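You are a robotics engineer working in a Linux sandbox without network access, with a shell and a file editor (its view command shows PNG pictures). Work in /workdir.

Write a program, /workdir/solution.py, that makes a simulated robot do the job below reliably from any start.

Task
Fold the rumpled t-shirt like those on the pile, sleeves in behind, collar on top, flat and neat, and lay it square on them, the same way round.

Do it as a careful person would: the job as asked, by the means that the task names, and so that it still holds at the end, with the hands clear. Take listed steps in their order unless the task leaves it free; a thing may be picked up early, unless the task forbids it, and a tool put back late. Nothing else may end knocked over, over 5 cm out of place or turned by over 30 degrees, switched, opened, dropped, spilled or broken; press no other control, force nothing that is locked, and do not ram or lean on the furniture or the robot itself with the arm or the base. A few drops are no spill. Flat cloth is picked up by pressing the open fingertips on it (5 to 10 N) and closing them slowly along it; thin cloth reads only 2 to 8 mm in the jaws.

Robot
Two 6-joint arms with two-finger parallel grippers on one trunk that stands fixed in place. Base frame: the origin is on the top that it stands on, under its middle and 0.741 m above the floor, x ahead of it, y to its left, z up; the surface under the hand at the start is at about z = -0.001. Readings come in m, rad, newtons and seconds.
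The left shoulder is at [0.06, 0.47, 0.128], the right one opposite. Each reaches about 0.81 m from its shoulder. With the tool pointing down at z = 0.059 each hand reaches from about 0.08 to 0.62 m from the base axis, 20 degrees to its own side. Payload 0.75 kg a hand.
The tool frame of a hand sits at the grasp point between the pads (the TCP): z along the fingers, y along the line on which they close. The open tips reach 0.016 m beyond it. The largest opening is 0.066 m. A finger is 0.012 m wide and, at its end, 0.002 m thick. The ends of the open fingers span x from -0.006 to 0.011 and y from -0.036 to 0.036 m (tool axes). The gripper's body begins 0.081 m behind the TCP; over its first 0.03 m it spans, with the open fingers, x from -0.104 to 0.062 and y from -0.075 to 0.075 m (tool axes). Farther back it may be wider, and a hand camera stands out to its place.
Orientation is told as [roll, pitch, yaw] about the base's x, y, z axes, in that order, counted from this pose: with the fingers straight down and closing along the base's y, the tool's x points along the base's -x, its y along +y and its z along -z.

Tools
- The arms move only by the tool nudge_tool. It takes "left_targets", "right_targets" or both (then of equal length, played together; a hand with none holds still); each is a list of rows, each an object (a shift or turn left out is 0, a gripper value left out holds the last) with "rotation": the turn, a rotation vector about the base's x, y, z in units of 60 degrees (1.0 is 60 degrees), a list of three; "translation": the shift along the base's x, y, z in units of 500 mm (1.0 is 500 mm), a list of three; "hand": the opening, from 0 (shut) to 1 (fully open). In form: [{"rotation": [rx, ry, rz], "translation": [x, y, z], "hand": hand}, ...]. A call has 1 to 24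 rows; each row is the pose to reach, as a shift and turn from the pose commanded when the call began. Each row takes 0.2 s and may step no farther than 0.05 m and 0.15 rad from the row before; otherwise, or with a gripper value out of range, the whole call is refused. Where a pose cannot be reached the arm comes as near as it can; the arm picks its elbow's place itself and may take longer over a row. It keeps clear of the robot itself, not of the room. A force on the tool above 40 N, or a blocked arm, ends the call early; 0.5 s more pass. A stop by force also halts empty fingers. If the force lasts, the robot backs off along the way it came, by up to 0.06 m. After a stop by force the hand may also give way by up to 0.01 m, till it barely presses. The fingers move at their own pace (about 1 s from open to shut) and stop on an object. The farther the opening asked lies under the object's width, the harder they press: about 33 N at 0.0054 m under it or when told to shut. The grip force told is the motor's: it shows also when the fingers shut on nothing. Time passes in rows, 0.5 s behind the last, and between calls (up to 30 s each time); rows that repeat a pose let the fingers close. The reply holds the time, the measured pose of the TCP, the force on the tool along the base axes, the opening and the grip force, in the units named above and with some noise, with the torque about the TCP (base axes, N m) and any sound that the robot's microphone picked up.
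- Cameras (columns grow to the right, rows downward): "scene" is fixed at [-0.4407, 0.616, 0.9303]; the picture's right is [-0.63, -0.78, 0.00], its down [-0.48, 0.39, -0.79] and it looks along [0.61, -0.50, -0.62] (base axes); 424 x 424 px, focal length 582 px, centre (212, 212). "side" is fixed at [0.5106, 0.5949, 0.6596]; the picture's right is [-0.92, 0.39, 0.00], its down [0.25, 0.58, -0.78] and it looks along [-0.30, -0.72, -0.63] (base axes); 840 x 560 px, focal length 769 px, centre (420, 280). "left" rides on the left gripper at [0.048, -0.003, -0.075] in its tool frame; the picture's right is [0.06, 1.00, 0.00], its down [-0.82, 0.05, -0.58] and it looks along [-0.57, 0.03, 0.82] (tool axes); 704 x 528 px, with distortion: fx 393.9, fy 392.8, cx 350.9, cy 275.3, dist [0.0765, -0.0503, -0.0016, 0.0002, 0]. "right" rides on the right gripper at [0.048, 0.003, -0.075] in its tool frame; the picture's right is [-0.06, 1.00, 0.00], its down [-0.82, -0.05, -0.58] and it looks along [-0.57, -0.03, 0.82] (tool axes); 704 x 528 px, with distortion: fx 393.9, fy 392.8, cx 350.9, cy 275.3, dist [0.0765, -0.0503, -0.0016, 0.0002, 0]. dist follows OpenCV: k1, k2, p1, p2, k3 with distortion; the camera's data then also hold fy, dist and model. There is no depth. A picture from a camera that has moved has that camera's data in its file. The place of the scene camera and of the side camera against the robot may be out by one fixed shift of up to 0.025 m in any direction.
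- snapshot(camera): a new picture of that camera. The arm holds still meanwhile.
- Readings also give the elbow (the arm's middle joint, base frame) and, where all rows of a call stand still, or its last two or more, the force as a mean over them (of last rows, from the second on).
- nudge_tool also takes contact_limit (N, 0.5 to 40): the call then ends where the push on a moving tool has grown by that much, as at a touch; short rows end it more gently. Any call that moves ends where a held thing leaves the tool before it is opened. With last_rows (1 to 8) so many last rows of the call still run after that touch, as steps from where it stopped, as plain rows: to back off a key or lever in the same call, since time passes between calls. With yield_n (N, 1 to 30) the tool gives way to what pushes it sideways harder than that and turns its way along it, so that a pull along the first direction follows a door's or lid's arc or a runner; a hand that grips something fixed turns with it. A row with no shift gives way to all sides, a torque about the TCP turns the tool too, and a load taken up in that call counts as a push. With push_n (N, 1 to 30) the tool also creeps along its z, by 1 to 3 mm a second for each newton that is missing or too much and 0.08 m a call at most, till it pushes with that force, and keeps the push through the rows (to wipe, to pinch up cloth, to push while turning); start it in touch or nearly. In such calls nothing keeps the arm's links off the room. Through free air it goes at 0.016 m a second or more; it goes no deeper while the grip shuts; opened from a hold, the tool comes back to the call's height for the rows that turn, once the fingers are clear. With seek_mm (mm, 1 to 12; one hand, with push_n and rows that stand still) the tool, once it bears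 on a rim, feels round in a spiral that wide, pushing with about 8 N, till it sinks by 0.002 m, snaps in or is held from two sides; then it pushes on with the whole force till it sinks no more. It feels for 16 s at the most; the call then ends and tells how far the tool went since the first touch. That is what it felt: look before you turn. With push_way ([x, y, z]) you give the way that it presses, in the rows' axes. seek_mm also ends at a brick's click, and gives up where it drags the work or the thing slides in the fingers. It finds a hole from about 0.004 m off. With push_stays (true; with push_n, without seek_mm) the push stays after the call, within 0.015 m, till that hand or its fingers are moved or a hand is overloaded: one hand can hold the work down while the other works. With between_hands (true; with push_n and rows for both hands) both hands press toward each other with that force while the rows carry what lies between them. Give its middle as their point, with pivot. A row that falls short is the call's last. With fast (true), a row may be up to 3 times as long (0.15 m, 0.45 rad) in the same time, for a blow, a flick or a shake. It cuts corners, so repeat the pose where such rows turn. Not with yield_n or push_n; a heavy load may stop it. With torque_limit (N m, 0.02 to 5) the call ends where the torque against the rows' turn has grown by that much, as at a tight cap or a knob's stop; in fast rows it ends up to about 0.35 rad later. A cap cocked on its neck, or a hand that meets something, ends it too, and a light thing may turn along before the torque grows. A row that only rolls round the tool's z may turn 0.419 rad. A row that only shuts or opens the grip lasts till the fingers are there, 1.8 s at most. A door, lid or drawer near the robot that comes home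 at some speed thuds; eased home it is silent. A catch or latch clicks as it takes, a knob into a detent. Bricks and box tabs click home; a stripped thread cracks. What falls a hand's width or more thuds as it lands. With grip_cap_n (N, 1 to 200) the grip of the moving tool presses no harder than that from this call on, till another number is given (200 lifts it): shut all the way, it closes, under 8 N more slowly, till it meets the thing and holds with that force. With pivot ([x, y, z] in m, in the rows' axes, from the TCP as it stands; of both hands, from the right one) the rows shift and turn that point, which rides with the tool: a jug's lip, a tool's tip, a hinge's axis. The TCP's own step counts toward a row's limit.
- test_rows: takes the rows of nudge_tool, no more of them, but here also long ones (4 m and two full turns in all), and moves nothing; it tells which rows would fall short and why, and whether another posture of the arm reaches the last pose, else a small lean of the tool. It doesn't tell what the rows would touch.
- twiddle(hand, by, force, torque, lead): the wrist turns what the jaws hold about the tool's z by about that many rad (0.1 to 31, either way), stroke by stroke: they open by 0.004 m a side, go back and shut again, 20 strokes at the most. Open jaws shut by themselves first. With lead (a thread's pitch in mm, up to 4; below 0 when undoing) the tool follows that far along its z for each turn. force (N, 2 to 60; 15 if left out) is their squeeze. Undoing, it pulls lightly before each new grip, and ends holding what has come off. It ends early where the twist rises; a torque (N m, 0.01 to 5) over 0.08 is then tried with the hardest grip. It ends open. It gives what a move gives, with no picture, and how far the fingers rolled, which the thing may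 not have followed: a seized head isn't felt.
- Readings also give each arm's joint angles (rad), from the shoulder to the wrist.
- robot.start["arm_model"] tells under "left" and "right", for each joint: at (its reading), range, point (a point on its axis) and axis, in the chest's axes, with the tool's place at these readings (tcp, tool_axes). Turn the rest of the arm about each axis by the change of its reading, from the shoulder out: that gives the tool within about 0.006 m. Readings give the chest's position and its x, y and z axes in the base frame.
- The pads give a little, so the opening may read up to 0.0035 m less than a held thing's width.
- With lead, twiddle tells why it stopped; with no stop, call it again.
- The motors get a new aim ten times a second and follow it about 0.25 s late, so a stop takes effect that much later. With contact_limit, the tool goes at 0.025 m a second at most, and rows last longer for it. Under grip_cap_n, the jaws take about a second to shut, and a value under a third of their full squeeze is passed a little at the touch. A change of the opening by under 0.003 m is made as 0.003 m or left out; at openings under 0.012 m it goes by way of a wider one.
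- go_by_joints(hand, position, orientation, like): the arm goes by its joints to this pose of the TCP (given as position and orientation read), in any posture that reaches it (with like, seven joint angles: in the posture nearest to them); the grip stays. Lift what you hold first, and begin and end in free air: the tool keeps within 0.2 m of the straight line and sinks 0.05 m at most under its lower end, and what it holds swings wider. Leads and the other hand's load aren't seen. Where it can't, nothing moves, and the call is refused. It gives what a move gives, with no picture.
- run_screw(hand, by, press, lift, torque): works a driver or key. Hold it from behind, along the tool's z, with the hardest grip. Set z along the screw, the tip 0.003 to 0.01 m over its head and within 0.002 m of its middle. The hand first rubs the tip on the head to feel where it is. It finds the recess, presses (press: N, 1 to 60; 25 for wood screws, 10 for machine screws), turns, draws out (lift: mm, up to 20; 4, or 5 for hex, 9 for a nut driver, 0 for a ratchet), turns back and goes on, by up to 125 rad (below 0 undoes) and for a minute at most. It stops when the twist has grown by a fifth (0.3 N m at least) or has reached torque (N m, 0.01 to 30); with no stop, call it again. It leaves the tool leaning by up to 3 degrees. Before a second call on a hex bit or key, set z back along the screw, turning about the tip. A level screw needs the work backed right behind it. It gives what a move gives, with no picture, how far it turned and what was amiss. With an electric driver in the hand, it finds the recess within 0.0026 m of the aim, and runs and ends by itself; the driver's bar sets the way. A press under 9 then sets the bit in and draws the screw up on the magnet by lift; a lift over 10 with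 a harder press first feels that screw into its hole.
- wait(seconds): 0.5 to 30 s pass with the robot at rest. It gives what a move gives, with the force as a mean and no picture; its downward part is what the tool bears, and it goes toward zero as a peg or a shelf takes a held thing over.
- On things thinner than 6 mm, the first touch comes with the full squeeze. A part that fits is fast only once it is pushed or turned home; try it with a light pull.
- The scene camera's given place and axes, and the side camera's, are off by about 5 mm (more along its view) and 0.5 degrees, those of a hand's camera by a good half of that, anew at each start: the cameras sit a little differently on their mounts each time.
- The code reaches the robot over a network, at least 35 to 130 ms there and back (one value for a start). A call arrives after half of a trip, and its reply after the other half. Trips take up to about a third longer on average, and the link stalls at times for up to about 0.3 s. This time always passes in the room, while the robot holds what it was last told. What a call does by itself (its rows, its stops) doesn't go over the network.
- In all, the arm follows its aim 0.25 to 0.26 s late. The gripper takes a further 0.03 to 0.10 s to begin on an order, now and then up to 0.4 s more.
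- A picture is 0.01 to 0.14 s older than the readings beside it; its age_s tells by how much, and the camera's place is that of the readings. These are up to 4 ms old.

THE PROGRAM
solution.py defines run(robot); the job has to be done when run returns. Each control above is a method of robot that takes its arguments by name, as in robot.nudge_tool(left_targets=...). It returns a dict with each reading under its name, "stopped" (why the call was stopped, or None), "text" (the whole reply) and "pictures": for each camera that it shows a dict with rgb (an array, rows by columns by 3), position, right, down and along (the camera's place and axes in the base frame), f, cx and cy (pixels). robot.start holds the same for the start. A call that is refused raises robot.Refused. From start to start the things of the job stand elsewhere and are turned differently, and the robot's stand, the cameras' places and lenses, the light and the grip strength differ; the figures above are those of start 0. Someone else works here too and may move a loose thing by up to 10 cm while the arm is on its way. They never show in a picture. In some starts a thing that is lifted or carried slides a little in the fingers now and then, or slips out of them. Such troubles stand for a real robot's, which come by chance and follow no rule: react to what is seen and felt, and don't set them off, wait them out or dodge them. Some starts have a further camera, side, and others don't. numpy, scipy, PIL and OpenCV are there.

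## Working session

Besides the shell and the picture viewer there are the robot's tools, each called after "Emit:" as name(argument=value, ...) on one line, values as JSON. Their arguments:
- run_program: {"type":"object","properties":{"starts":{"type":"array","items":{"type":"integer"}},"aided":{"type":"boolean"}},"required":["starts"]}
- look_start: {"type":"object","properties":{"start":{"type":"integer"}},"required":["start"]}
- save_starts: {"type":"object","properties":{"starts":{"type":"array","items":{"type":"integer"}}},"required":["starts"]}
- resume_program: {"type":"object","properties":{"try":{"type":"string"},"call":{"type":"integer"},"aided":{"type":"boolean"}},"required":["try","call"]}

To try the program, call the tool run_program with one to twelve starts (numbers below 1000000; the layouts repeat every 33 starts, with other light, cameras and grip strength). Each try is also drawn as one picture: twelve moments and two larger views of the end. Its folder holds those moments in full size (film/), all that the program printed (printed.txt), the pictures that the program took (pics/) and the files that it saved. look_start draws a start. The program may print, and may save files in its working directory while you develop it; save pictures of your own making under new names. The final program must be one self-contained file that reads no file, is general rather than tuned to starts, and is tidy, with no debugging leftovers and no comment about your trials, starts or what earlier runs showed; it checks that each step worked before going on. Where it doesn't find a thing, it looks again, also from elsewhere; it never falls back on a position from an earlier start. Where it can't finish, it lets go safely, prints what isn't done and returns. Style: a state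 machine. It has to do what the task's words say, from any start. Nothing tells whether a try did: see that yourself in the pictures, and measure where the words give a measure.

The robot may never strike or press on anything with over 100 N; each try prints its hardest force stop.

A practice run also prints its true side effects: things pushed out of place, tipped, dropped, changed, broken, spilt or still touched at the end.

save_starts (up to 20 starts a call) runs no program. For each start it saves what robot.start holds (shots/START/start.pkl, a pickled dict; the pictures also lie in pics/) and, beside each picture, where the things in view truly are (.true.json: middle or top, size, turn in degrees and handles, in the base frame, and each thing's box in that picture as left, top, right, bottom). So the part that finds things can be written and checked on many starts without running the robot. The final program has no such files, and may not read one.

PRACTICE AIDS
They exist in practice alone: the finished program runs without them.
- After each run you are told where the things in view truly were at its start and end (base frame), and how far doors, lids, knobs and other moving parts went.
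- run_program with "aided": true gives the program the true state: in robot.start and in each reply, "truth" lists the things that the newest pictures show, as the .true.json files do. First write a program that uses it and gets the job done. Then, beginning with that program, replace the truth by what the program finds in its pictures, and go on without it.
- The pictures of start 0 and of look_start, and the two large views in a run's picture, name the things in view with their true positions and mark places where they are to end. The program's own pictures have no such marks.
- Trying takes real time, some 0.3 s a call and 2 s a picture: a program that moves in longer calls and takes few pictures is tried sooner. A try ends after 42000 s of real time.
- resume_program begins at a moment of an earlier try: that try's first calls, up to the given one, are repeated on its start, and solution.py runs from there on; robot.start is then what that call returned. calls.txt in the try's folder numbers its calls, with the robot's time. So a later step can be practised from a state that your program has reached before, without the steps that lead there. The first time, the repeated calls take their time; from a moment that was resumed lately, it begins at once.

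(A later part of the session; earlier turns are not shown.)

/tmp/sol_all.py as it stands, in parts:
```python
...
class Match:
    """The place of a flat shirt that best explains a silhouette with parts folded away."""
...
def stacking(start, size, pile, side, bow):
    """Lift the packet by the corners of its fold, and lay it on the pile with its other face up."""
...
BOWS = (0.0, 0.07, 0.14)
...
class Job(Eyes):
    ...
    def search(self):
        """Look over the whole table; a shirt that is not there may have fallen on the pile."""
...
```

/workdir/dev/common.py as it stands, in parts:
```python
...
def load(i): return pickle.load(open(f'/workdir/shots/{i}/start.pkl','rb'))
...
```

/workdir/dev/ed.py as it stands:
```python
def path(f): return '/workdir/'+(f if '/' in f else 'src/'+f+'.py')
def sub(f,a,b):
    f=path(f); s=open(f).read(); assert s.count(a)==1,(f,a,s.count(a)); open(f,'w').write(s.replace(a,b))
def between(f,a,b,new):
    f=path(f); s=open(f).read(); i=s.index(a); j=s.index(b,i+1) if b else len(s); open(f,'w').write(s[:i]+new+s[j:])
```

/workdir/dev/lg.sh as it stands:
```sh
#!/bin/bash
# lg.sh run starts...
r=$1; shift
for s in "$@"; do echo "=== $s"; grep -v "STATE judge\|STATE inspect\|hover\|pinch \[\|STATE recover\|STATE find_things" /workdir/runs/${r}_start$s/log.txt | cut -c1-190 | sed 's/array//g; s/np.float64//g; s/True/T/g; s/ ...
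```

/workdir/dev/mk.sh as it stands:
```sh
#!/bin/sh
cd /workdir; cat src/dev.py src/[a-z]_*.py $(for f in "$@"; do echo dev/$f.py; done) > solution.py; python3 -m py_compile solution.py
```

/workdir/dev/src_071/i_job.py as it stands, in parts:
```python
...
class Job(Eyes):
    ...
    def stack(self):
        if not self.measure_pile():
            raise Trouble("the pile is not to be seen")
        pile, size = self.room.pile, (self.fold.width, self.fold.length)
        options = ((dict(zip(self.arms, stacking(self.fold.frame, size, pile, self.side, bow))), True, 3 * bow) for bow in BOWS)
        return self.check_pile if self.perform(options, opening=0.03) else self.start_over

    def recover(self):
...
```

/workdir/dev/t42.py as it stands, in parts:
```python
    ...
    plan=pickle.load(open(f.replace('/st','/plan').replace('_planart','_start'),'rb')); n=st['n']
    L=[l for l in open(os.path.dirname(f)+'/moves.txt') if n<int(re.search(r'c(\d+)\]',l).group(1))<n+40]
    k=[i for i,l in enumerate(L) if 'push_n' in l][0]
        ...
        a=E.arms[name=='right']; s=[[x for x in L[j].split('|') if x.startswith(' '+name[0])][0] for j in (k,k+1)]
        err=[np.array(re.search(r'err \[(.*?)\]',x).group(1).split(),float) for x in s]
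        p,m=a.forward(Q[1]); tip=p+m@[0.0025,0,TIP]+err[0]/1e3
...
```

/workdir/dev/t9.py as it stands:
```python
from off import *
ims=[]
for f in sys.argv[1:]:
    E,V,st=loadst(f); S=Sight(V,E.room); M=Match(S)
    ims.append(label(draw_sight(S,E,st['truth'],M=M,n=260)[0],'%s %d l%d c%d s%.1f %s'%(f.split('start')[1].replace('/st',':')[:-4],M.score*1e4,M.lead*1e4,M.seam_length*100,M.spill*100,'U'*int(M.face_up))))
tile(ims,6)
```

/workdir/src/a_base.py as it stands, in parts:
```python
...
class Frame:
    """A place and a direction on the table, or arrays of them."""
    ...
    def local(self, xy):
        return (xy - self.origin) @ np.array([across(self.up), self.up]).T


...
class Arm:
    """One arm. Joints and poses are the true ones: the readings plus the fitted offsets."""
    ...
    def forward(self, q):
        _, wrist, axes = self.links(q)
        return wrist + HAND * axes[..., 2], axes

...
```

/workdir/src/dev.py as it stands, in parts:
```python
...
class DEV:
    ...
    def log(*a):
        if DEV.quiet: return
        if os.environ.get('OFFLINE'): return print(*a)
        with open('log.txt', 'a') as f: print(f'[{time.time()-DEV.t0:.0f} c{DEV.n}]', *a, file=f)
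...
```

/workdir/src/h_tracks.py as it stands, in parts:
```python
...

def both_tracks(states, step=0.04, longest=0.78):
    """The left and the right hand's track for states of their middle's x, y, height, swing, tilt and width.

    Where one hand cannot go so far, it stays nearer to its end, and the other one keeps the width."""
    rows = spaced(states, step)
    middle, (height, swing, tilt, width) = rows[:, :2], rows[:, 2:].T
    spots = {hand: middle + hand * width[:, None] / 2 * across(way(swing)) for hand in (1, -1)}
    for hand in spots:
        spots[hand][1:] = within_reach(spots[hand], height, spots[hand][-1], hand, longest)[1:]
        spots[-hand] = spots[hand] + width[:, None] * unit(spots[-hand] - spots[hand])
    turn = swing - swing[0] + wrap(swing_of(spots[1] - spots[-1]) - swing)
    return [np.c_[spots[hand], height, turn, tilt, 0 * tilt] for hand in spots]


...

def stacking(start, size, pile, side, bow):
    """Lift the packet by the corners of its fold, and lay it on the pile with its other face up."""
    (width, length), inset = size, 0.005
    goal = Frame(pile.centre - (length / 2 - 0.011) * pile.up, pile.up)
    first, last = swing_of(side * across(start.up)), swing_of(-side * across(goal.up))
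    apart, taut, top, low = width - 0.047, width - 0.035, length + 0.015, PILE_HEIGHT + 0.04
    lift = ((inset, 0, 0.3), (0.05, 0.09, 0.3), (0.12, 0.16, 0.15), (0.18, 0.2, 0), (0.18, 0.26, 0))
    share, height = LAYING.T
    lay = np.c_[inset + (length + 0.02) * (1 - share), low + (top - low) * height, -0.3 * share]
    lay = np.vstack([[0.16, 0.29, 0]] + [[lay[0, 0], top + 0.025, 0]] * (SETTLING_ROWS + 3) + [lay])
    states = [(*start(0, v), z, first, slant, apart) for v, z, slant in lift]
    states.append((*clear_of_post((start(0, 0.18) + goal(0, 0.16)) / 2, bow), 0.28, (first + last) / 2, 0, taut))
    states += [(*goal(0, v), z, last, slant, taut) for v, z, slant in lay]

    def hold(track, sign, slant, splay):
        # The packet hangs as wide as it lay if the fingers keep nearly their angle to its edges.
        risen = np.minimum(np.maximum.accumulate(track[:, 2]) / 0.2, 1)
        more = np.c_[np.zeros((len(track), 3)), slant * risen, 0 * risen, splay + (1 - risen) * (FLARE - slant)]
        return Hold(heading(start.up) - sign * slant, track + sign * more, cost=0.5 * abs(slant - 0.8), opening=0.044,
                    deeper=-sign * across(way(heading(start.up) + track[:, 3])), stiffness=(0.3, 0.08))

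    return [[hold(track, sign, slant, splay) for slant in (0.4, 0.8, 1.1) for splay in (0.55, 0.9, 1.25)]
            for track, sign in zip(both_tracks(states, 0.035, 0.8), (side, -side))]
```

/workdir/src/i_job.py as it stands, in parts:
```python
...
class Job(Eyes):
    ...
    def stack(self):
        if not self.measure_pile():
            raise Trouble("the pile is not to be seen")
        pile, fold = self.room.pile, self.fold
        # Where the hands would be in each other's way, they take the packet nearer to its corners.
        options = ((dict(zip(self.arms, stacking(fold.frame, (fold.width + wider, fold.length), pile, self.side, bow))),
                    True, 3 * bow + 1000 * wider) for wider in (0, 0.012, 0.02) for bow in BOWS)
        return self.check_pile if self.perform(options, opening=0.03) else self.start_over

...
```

```bash
cd /workdir/dev
./lg.sh 080 68 52 34 76 | sed 's/pinch [0-9] \[[^]]*\]//g; s/ c[0-9]*\]//' | cut -c1-140; python hm.py +4 $(for s in 50 51 54 56 61 63 65 59; do ls ../runs/080_start$s/st*.pkl | tail -1; done); grep -h " stack [0-9]" ../runs/080_start*/log.txt | cut -c1-150
```

```text
=== 68

M1 match 59 10 .0 .007 F [FFFF] hang .9  
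M2 match 148 35 .08 .0 T [TFFT] spread .63  
M3 match 170 65 .0 .002 F [TTTF] straighten .43  
M4 match 228 95 .26 .0 F [TTTT] nape [1.    .273] halve 5.54  
M5 half [.322 .232 .235] [.231 .115] [-0.182  .12 ] tug .02  
M6 half [.326 .229 .229] [.241 .114] [-0.244  .116] fold_side .34  
M7 sides [.242 .229] [.123 .177 .2   .17  .123] [.123 .123 .122 .119 .114] fold_side .76  
M8 sides [.156 .228] [.078 .075 .074 .066 .063] [.08  .081 .08  .078 .075] stack inf start_over hang 1.26  
M9 match 107 13 .0 .003 F [FFTF] hang_by_lowest 1.07  
M10 match 100 11 .0 .005 F [FFTF] spread .58  
M11 match 210 97 .02 .0 F [TTFT] straighten .45  
M12 match 209 86 .24 .001 F [TTTT] nape [1.    .355] halve 5.54  
M13 half [.322 .23  .226] [.203 .139] [-0.207  .131] tug .02  
M14 half [.324 .226 .225] [.21  .134] [-0.24   .123] tug .04  
M15 half [.322 .227 .225] [.21  .135] [-0.237  .122] tug .02  
M16 half [.322 .225 .226] [.21  .135] [-0.236  .116] tug .03  
M17 half [.324 .226 .224] [.21  .135] [-0.24   .121] fold_side .12  
=== 52

M1 match 60 8 .0 .002 F [FFFF] hang .81  
M2 match 139 38 .02 .023 T [TTFF] spread 1.24  
M3 match 313 350 .24 .004 T [TTTT] halve 2.06  
M4 half [.324 .233 .233] [.214 .111] [-0.212  .108] tug .05  
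M5 half [.323 .228 .229] [.233 .095] [-0.249  .119] tug .04  
M6 half [.323 .23  .227] [.244 .111] [-0.249  .116] fold_side .2  
M7 sides [.239 .228] [.121 .182 .204 .169 .127] [.121 .118 .117 .112 .11 ] fold_side .8  
M8 sides [.162 .227] [.083 .083 .081 .078 .076] [.083 .082 .079 .076 .072] stack 4.83  check_pile stack 24.0 37.0 [ -9. -14.] [110. 138.] [9
M9 unstack 5.01  TROUBLE a pinch caught no cloth search check_pile stack 20.0 38.0 [ -9. -13.] [110. 137.] [89. 93.] [199. 231.] it does not
M10 unstack 5.17  
M11 match 55 0 .0 .0 T [FFFF] hang_by_lowest 1.14  
M12 match 144 23 .01 .0 T [TTFF] spread 1.79  
M13 match 200 79 .24 .004 F [TTTT] nape [1.    .757] straighten hang_by_sleeve 1.81  
M14 match 156 16 .0 .0 T [TTFT] spread 1.52  
M15 match 292 270 .21 .003 T [TTTT] halve 2.05  
M16 half [.324 .232 .231] [.227 .099] [-0.219  .124] tug .06  
M17 half [.324 .228 .23 ] [.235 .105] [-0.242  .127] fold_side .38  
=== 34

M1 match 62 9 .0 .006 F [FFFF] hang .86  
M2 match 128 32 .07 .0 T [TFFF] spread .53  
M3 match 164 58 .0 .006 F [TTTF] straighten .4  
M4 match 226 87 .26 .001 F [TTTT] nape [1.    .389] halve 2.11  
M5 half [.321 .231 .231] [.206 .11 ] [-0.195  .108] tug .06  
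M6 half [.325 .226 .228] [.222 .095] [-0.242  .104] tug .04  
M7 half [.325 .23  .229] [.242 .115] [-0.243  .111] fold_side .05  
M8 sides [.243 .23 ] [.123 .123 .121 .119 .114] [.122 .182 .202 .161 .123] fold_side .03  
M9 sides [.152 .228] [.077 .079 .077 .073 .07 ] [.079 .079 .078 .076 .075] stack 5.38  check_pile stack 20.0 36.0 [ 13. -12.] [108. 134.] [1
M10 unstack 2.1  TROUBLE a pinch caught no cloth search check_pile stack 20.0 36.0 [ 13. -11.] [107. 134.] [106.  95.] [213. 229.] it has no
M11 unstack 2.31  
M12 match 91 11 .0 .0 F [FFTF] hang_by_lowest 2.31  
M13 match 96 2 .0 .002 F [FFFT] spread 2.07  TROUBLE a pinch caught no cloth 
M14 match 90 4 .0 .002 F [FFFT] spread 2.36  
M15 match 103 7 .0 .0 F [FFFT] spread .44  
M16 match 116 5 .0 .002 F [FFFF] spread .47  
M17 match 111 13 .0 .006 F [FTFF] hang 1.03  
=== 76

M1 match 60 8 .0 .004 F [FFFF] hang 1.75  TROUBLE a pinch caught no cloth 
M2 match 57 2 .0 .008 F [FFFF] hang 2.29  
M3 match 111 6 .0 .001 F [TFFF] spread 1.98  
M4 match 160 33 .05 .006 T [FTFF] hang_by_sleeve 1.43  
M5 match 106 18 .02 .018 F [TTFF] spread .87  
M6 match 289 298 .25 .007 T [TTTT] halve 1.34  
M7 half [.321 .238 .223] [.22  .116] [-0.184  .112] tug .01  
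M8 half [.324 .235 .225] [.228 .11 ] [-0.237  .124] tug .03  
M9 half [.324 .236 .225] [.23  .118] [-0.249  .113] fold_side .05  
M10 sides [.237 .235] [.119 .118 .115 .111 .107] [.12  .184 .206 .174 .127] fold_side .03  
M11 sides [.152 .234] [.077 .076 .073 .067 .062] [.081 .088 .09  .091 .09 ] stack 1.37  check_pile stack 28.0 34.0 [  1. -15.] [ 92. 146.] [
M12 unstack 1.38  
M13 match 125 45 .0 .008 T [FFFF] hang_by_lowest 1.41  
M14 match 127 30 .0 .0 T [FFFF] spread 2.12  
M15 match 111 4 .0 .002 T [FFFT] spread 1.26  
M16 match 130 25 .0 .001 F [FTFT] hang_by_sleeve 1.21  
M17 match 92 4 .0 .001 F [FFFT] spread 1.24  
[2955 c276] stack 20.0 36.0 [ 13. -12.] [108. 134.] [106.  94.] [214. 228.] it has not the size of the others
[3164 c310] stack 20.0 36.0 [ 13. -11.] [107. 134.] [106.  95.] [213. 229.] it has not the size of the others
[2358 c244] stack 36.0 36.0 [-7.  8.] [ 86. 123.] [ 92. 105.] [177. 228.] None
[2679 c251] stack 24.0 37.0 [-2.  5.] [ 89. 120.] [ 93. 103.] [183. 223.] None
[3188 c250] stack 24.0 37.0 [ -9. -14.] [110. 138.] [90. 92.] [199. 230.] it does not lie square on the others
[3662 c283] stack 20.0 38.0 [ -9. -13.] [110. 137.] [89. 93.] [199. 231.] it does not lie square on the others
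[2911 c249] stack 36.0 34.0 [7. 6.] [105. 123.] [103. 105.] [208. 228.] None
[2218 c226] stack 32.0 36.0 [6. 5.] [ 87. 123.] [102. 105.] [189. 228.] None
[2991 c302] stack 32.0 36.0 [-22.  -8.] [ 98. 136.] [103.  91.] [201. 227.] None
[2517 c251] stack 16.0 38.0 [ -5. -11.] [109. 126.] [102.  95.] [211. 222.] None
[2489 c234] stack 28.0 37.0 [-12. -13.] [ 94. 129.] [101.  93.] [195. 222.] None
[2273 c226] stack 24.0 40.0 [-4. -5.] [ 94. 126.] [89. 95.] [183. 221.] None
[3329 c311] stack 28.0 34.0 [  1. -15.] [ 92. 146.] [96. 92.] [188. 238.] it does not lie square on the others
```

View /workdir/pics/m.png

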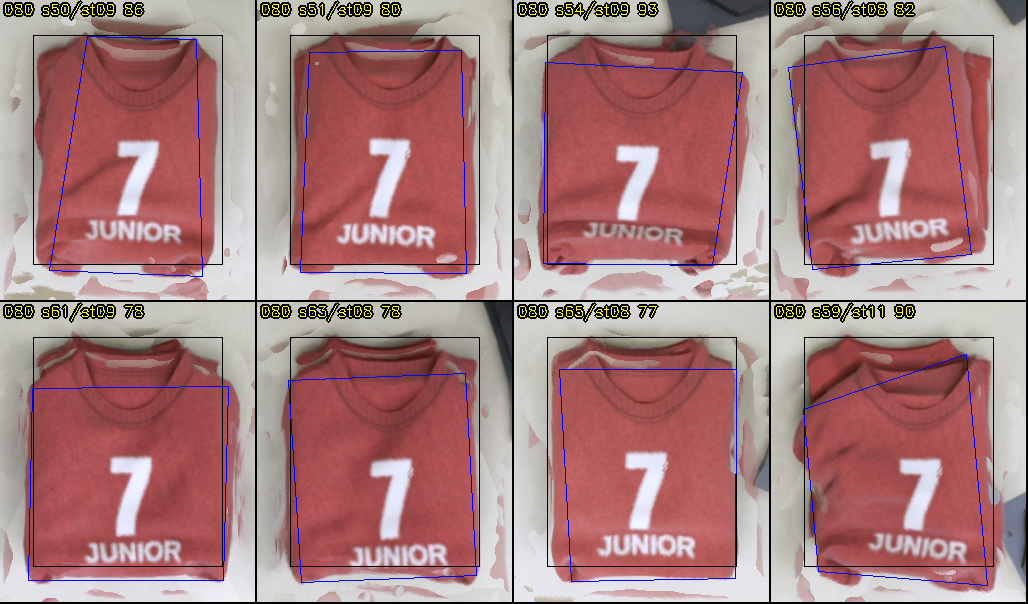

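```bash
cd /workdir/dev && cat > t44.py <<'E'
from off import *
import re
# per hand: grip, end attitude, truth corner beyond the hand
for d in sys.argv[1:]:
  for f in sorted(glob.glob(f'/workdir/runs/{d.replace("_","_start")}/st*.pkl')):
    k=int(f[-6:-4]); pf=f[:-8]+'plan%02d.pkl'%(k-1)
    if 'MARK %d end'%k not in open(os.path.dirname(f)+'/log.txt').read() or not os.path.exists(pf): continue
    plan=pickle.load(open(pf,'rb'))
    if len(plan)<2: continue
    st=pickle.load(open(f,'rb')); P=st['room']['pile']; F=Frame(P['centre'],P['up']); D=Frame(np.zeros(2),P['up']); n=st['n']
    L=[l for l in open(os.path.dirname(f)+'/moves.txt') if n-30<int(re.search(r'c(\d+)\]',l).group(1))<n]
    k=[i for i,l in enumerate(L) if 'push_n' in l][0]; j=[i for i,l in enumerate(L) if i>k and 'op 0.45' in l][0]
    C=F.local(np.array(st['truth']['corners'])[:,:2]); C=C[np.lexsort((-C[:,0],C[:,1]>0))]; out=[]
    for c,(name,inw,tr,Q) in zip(C,sorted(plan,key=lambda p:-F.local(p[2][-1,:2])[0])):
        a=Arm(name,1 if name=='left' else -1); s=[x for x in L[j-1].split('|') if x.startswith(' '+name[0])][0]
        err=np.array(re.search(r'err \[(.*?)\]',s).group(1).split(),float); m=a.forward(Q[-1])[1]; e=F.local(tr[-1,:2])
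        out.append('%s beyond %s ev%3d ez%3d z%s op %s'%(name[0],np.round((c-e)*1e3).astype(int),D.local(err[:2])[1],err[2],np.round(D.local(m[:2,2]),1),s.split('op')[1].split()[1][3:]))
    print(d,*out,sep=' | ')
E
python t44.py 077_46 079_46 080_{50,51,54,56,61,63,65,59,52,34,76}; cat t32.py; python t32.py ../runs/080_start68/st08.pkl 2>&1 | cut -c1-170 | head -24
```

```text
077_46 | r beyond [ 34 -11] ev  5 ez-10 z[-0.8  0.2] op 034 | l beyond [-30 -15] ev  2 ez  5 z[0.5 0.3] op 027
079_46 | r beyond [33 -4] ev  6 ez -9 z[-0.8  0.3] op 039 | l beyond [-31  -8] ev  6 ez  1 z[0.8 0.3] op 027
080_50 | r beyond [ 22 -21] ev  5 ez -9 z[-0.8  0.2] op 046 | l beyond [-18 -27] ev  7 ez -2 z[0.8 0.2] op 04
080_51 | r beyond [ 23 -24] ev  3 ez -2 z[-0.8  0.2] op 039 | l beyond [-20 -25] ev  9 ez  0 z[0.8 0.2] op 039
080_54 | r beyond [ 38 -15] ev  4 ez-12 z[-0.9  0.2] op 056 | l beyond [-11 -17] ev  8 ez -2 z[0.5 0.3] op 053
080_56 | r beyond [ 30 -23] ev  3 ez-18 z[-0.5  0.3] op 046 | l beyond [-16  -8] ev  4 ez -2 z[0.8 0.2] op 021
080_61 | l beyond [ 30 -31] ev -1 ez-17 z[-0.9  0.1] op 049 | r beyond [-26 -31] ev  1 ez  3 z[0.2 0.3] op 062
080_63 | r beyond [ 25 -32] ev  0 ez -5 z[-0.5  0.3] op 043 | l beyond [-32 -25] ev  4 ez -1 z[0.8 0.2] op 041
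080_65 | r beyond [  7 -32] ev  3 ez-15 z[-1.  0.] op 046 | l beyond [-30 -29] ev  4 ez  3 z[0.5 0.3] op 038
080_59 | l beyond [ 22 -19] ev -1 ez-25 z[-0.9  0.1] op 037 | r beyond [-30 -33] ev  1 ez  2 z[-0.   0.2] op 048
080_52 | r beyond [ 22 -25] ev  6 ez-12 z[-0.9  0.1] op 042 | l beyond [-23 -44] ev  0 ez  4 z[-0.2 -0. ] op 04
080_34 | l beyond [ 29 -41] ev  0 ez-11 z[-0.9  0.1] op 07 | r beyond [-23 -35] ev  0 ez  6 z[0.4 0.1] op 037
080_76 | l beyond [ 40 -26] ev 10 ez -8 z[-0.5 -0.2] op 067 | r beyond [ -9 -48] ev  0 ez  8 z[ 0.7 -0.1] op 048
from off import *
J,V,st=loadst(sys.argv[1],Job); s=DEV.adopt(J,V,st); s=s(); print(s.__name__); print(s().__name__)
size=(J.fold.width,J.fold.length)
for bow in BOWS:
    H=stacking(J.fold.frame,size,J.room.pile,J.side,bow)
    print(bow,effort(J.plan(dict(zip(J.arms,H)))))
    for arm,hs in zip(J.arms,H):
        w=reaches(arm,hs,J.room); c=[r.route() for r in w]; r=w[int(np.argmin(c))]
        print('  ',arm.name,np.round(sorted(c)[:4],1),np.round(r.choices[2].min(1),1)[-26:])
judge_sides
sides [0.156 0.228] [0.078 0.075 0.074 0.066 0.063] [0.08  0.081 0.08  0.078 0.075]
stack
0.0 inf
   left [inf inf inf inf] [0.  0.  0.  0.  0.  0.  0.  0.  0.  0.  0.  0.  0.  0.  0.  0.  0.  0.  0.  0.  0.  0.  0.2 0.4 0.9 inf]
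   right [0.3 0.3 0.4 0.5] [0. 0. 0. 0. 0. 0. 0. 0. 0. 0. 0. 0. 0. 0. 0. 0. 0. 0. 0. 0. 0. 0. 0. 0. 0. 0.]
0.07 inf
   left [inf inf inf inf] [0.  0.  0.  0.  0.  0.  0.  0.  0.  0.  0.  0.  0.  0.  0.  0.  0.  0.  0.  0.  0.  0.  0.2 0.4 0.9 inf]
   right [0.3 0.3 0.4 0.5] [0. 0. 0. 0. 0. 0. 0. 0. 0. 0. 0. 0. 0. 0. 0. 0. 0. 0. 0. 0. 0. 0. 0. 0. 0. 0.]
0.14 inf
   left [inf inf inf inf] [0.  0.  0.  0.  0.  0.  0.  0.  0.  0.  0.  0.  0.  0.  0.  0.  0.  0.  0.  0.  0.  0.  0.2 0.4 0.9 inf]
   right [0.3 0.3 0.4 0.5] [0. 0. 0. 0. 0. 0. 0. 0. 0. 0. 0. 0. 0. 0. 0. 0. 0. 0. 0. 0. 0. 0. 0. 0. 0. 0.]
```

```bash
cd /workdir/dev && cat > t45.py <<'E'
import json,glob,sys,collections
G=collections.defaultdict(list)
for d in sorted(glob.glob('/workdir/shots/*'),key=lambda d:int(d.split('/')[-1])):
    n=int(d.split('/')[-1]); T={}
    for f in glob.glob(d+'/pics/*.true.json'):
        for t in json.load(open(f))['things']:
            if t['name']=='red t-shirt': T['s']=t
            elif t['name'].startswith('folded') and t['centre'][2]>0.015: T['p']=t
    G[n%33].append((n,[round(x*100) for x in T['s']['centre'][:2]] if 's' in T else None,[round(x*100) for x in T['p']['centre'][:2]]+[round(T['p']['yaw'])] if 'p' in T else None))
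for k,v in G.items():
    if len(sys.argv)==1 or str(k) in sys.argv[1:]: print(k,*[f'{n}:{s}{p}'.replace(' ','') for n,s,p in v])
E
python t45.py 2 32 10 17 30
```

```text
2 2:[1,-16]None
10 10:[19,24][21,-17,-62]
17 17:[19,-16][28,20,92]
30 30:[17,-4][13,22,72]
32 32:[18,19][17,-25,-67]
```

Emit:
save_starts(starts=[35,68,101,134,167,65,98,131,164,1000,1033,1066,20011,20044,500003,500036])

```text
shots/35: start.pkl, pics/000_scene.true.json, pics/000_right.true.json, pics/000_left.true.json, pics/000_side.true.json
shots/68: start.pkl, pics/000_scene.true.json, pics/000_right.true.json, pics/000_left.true.json, pics/000_side.true.json
shots/101: start.pkl, pics/000_scene.true.json, pics/000_right.true.json, pics/000_left.true.json, pics/000_side.true.json
shots/134: start.pkl, pics/000_scene.true.json, pics/000_right.true.json, pics/000_left.true.json, pics/000_side.true.json
shots/167: start.pkl, pics/000_scene.true.json, pics/000_right.true.json, pics/000_left.true.json, pics/000_side.true.json
shots/65: start.pkl, pics/000_scene.true.json, pics/000_right.true.json, pics/000_left.true.json, pics/000_side.true.json
shots/98: start.pkl, pics/000_scene.true.json, pics/000_right.true.json, pics/000_left.true.json, pics/000_side.true.json
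shots/131: start.pkl, pics/000_scene.true.json, pics/000_right.true.json, pics/000_left.true.json, pics/000_side.true.json
shots/164: start.pkl, pics/000_scene.true.json, pics/000_right.true.json, pics/000_left.true.json, pics/000_side.true.json
shots/1000: start.pkl, pics/000_scene.true.json, pics/000_right.true.json, pics/000_left.true.json, pics/000_side.true.json
shots/1033: start.pkl, pics/000_scene.true.json, pics/000_right.true.json, pics/000_left.true.json, pics/000_side.true.json
shots/1066: start.pkl, pics/000_scene.true.json, pics/000_right.true.json, pics/000_left.true.json, pics/000_side.true.json
shots/20011: start.pkl, pics/000_scene.true.json, pics/000_right.true.json, pics/000_left.true.json, pics/000_side.true.json
shots/20044: start.pkl, pics/000_scene.true.json, pics/000_right.true.json, pics/000_left.true.json, pics/000_side.true.json
shots/500003: start.pkl, pics/000_scene.true.json, pics/000_right.true.json, pics/000_left.true.json, pics/000_side.true.json
shots/500036: start.pkl, pics/000_scene.true.json, pics/000_right.true.json, pics/000_left.true.json, pics/000_side.true.json
```

```bash
cd /workdir/dev && python t45.py 2 32 10 13 20
```

```text
2 2:[1,-16]None 35:[1,-16]None 68:[9,14]None 101:[9,14]None 134:[9,14]None 167:[9,14]None
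10 10:[19,24][21,-17,-62] 1000:[19,24][21,-17,-62] 1033:[19,24][21,-17,-62] 1066:[19,24][21,-17,-62]
13 13:[16,-12][13,17,99] 20011:[16,-12][13,17,99] 20044:[16,-12]None
20 20:[18,-1][23,21,50] 500003:[18,-1][23,21,50] 500036:[18,-1][23,21,50]
32 32:[18,19][17,-25,-67] 65:[18,-19][18,25,113] 98:[18,19][17,-25,-67] 131:[18,19][17,-25,-67] 164:[18,19][17,-25,-67]
```

```bash
cd /workdir/dev && PYTHONPATH=. python - <<'E'
from ed import *
sub('h_tracks','''def stacking(start, size, pile, side, bow):
    """Lift the packet by the corners of its fold, and lay it on the pile with its other face up."""''','''def stacking(start, size, pile, side, bow, spare=0.0):
    """Lift the packet by the corners of its fold, and lay it on the pile with its other face up.

    The hands keep `spare` farther from each other and from what stands behind the pile."""''')
sub('h_tracks','(length / 2 - 0.011) * pile.up','(length / 2 - 0.023 - spare) * pile.up')
sub('h_tracks','width - 0.047, width - 0.035,','width - 0.047 + spare, width - 0.035 + spare,')
sub('h_tracks','inset + (length + 0.02) * (1 - share)','inset + (length + 0.012 - spare) * (1 - share)')
between('i_job','        pile, fold = self.room.pile, self.fold','        return self.check_pile if self.perform','''        pile, size = self.room.pile, (self.fold.width, self.fold.length)
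        options = ((dict(zip(self.arms, stacking(self.fold.frame, size, pile, self.side, bow, spare))), True, 3 * bow + 1000 * spare)
                   for spare in (0, 0.006, 0.012, 0.02) for bow in BOWS)
''')
E
python t9.py ../runs/080_start34/st1[2-7].pkl ../runs/080_start76/st1[3-7].pkl ../runs/080_start76/st0[2-5].pkl ../runs/080_start52/st1[1-3].pkl >/dev/null && echo ok
```

```text
ok
```

View /workdir/pics/m.png

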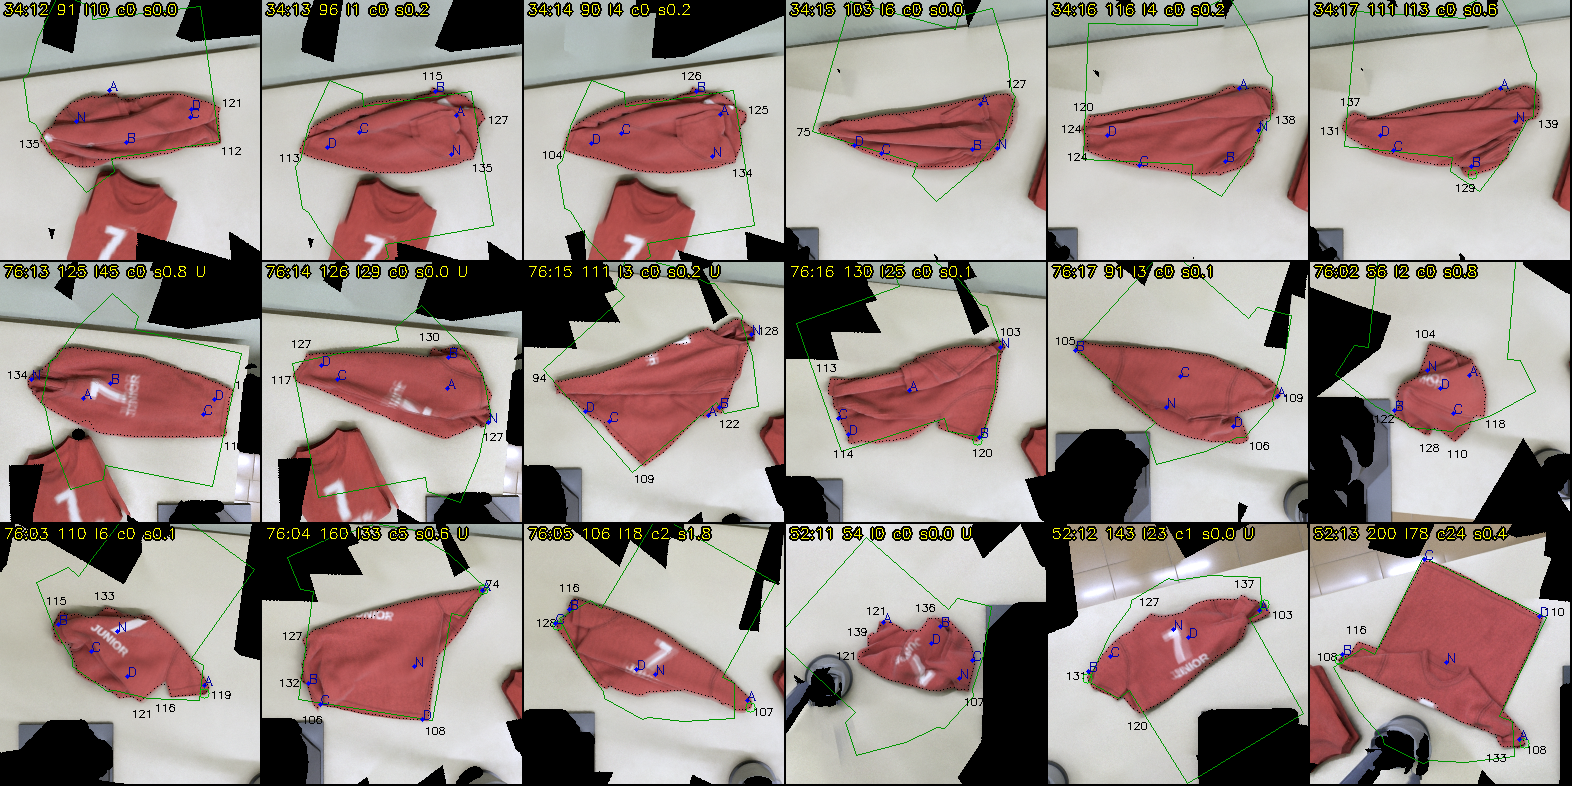

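```bash
cd /workdir && dev/mk.sh && wc -l src/*.py solution.py
```

```text
   256 src/a_base.py
   303 src/b_vision.py
   150 src/c_motion.py
   221 src/d_hands.py
    92 src/dev.py
   127 src/e_look.py
   275 src/f_shirt.py
   159 src/g_place.py
   133 src/h_tracks.py
   384 src/i_job.py
  2100 solution.py
  4200 total
```

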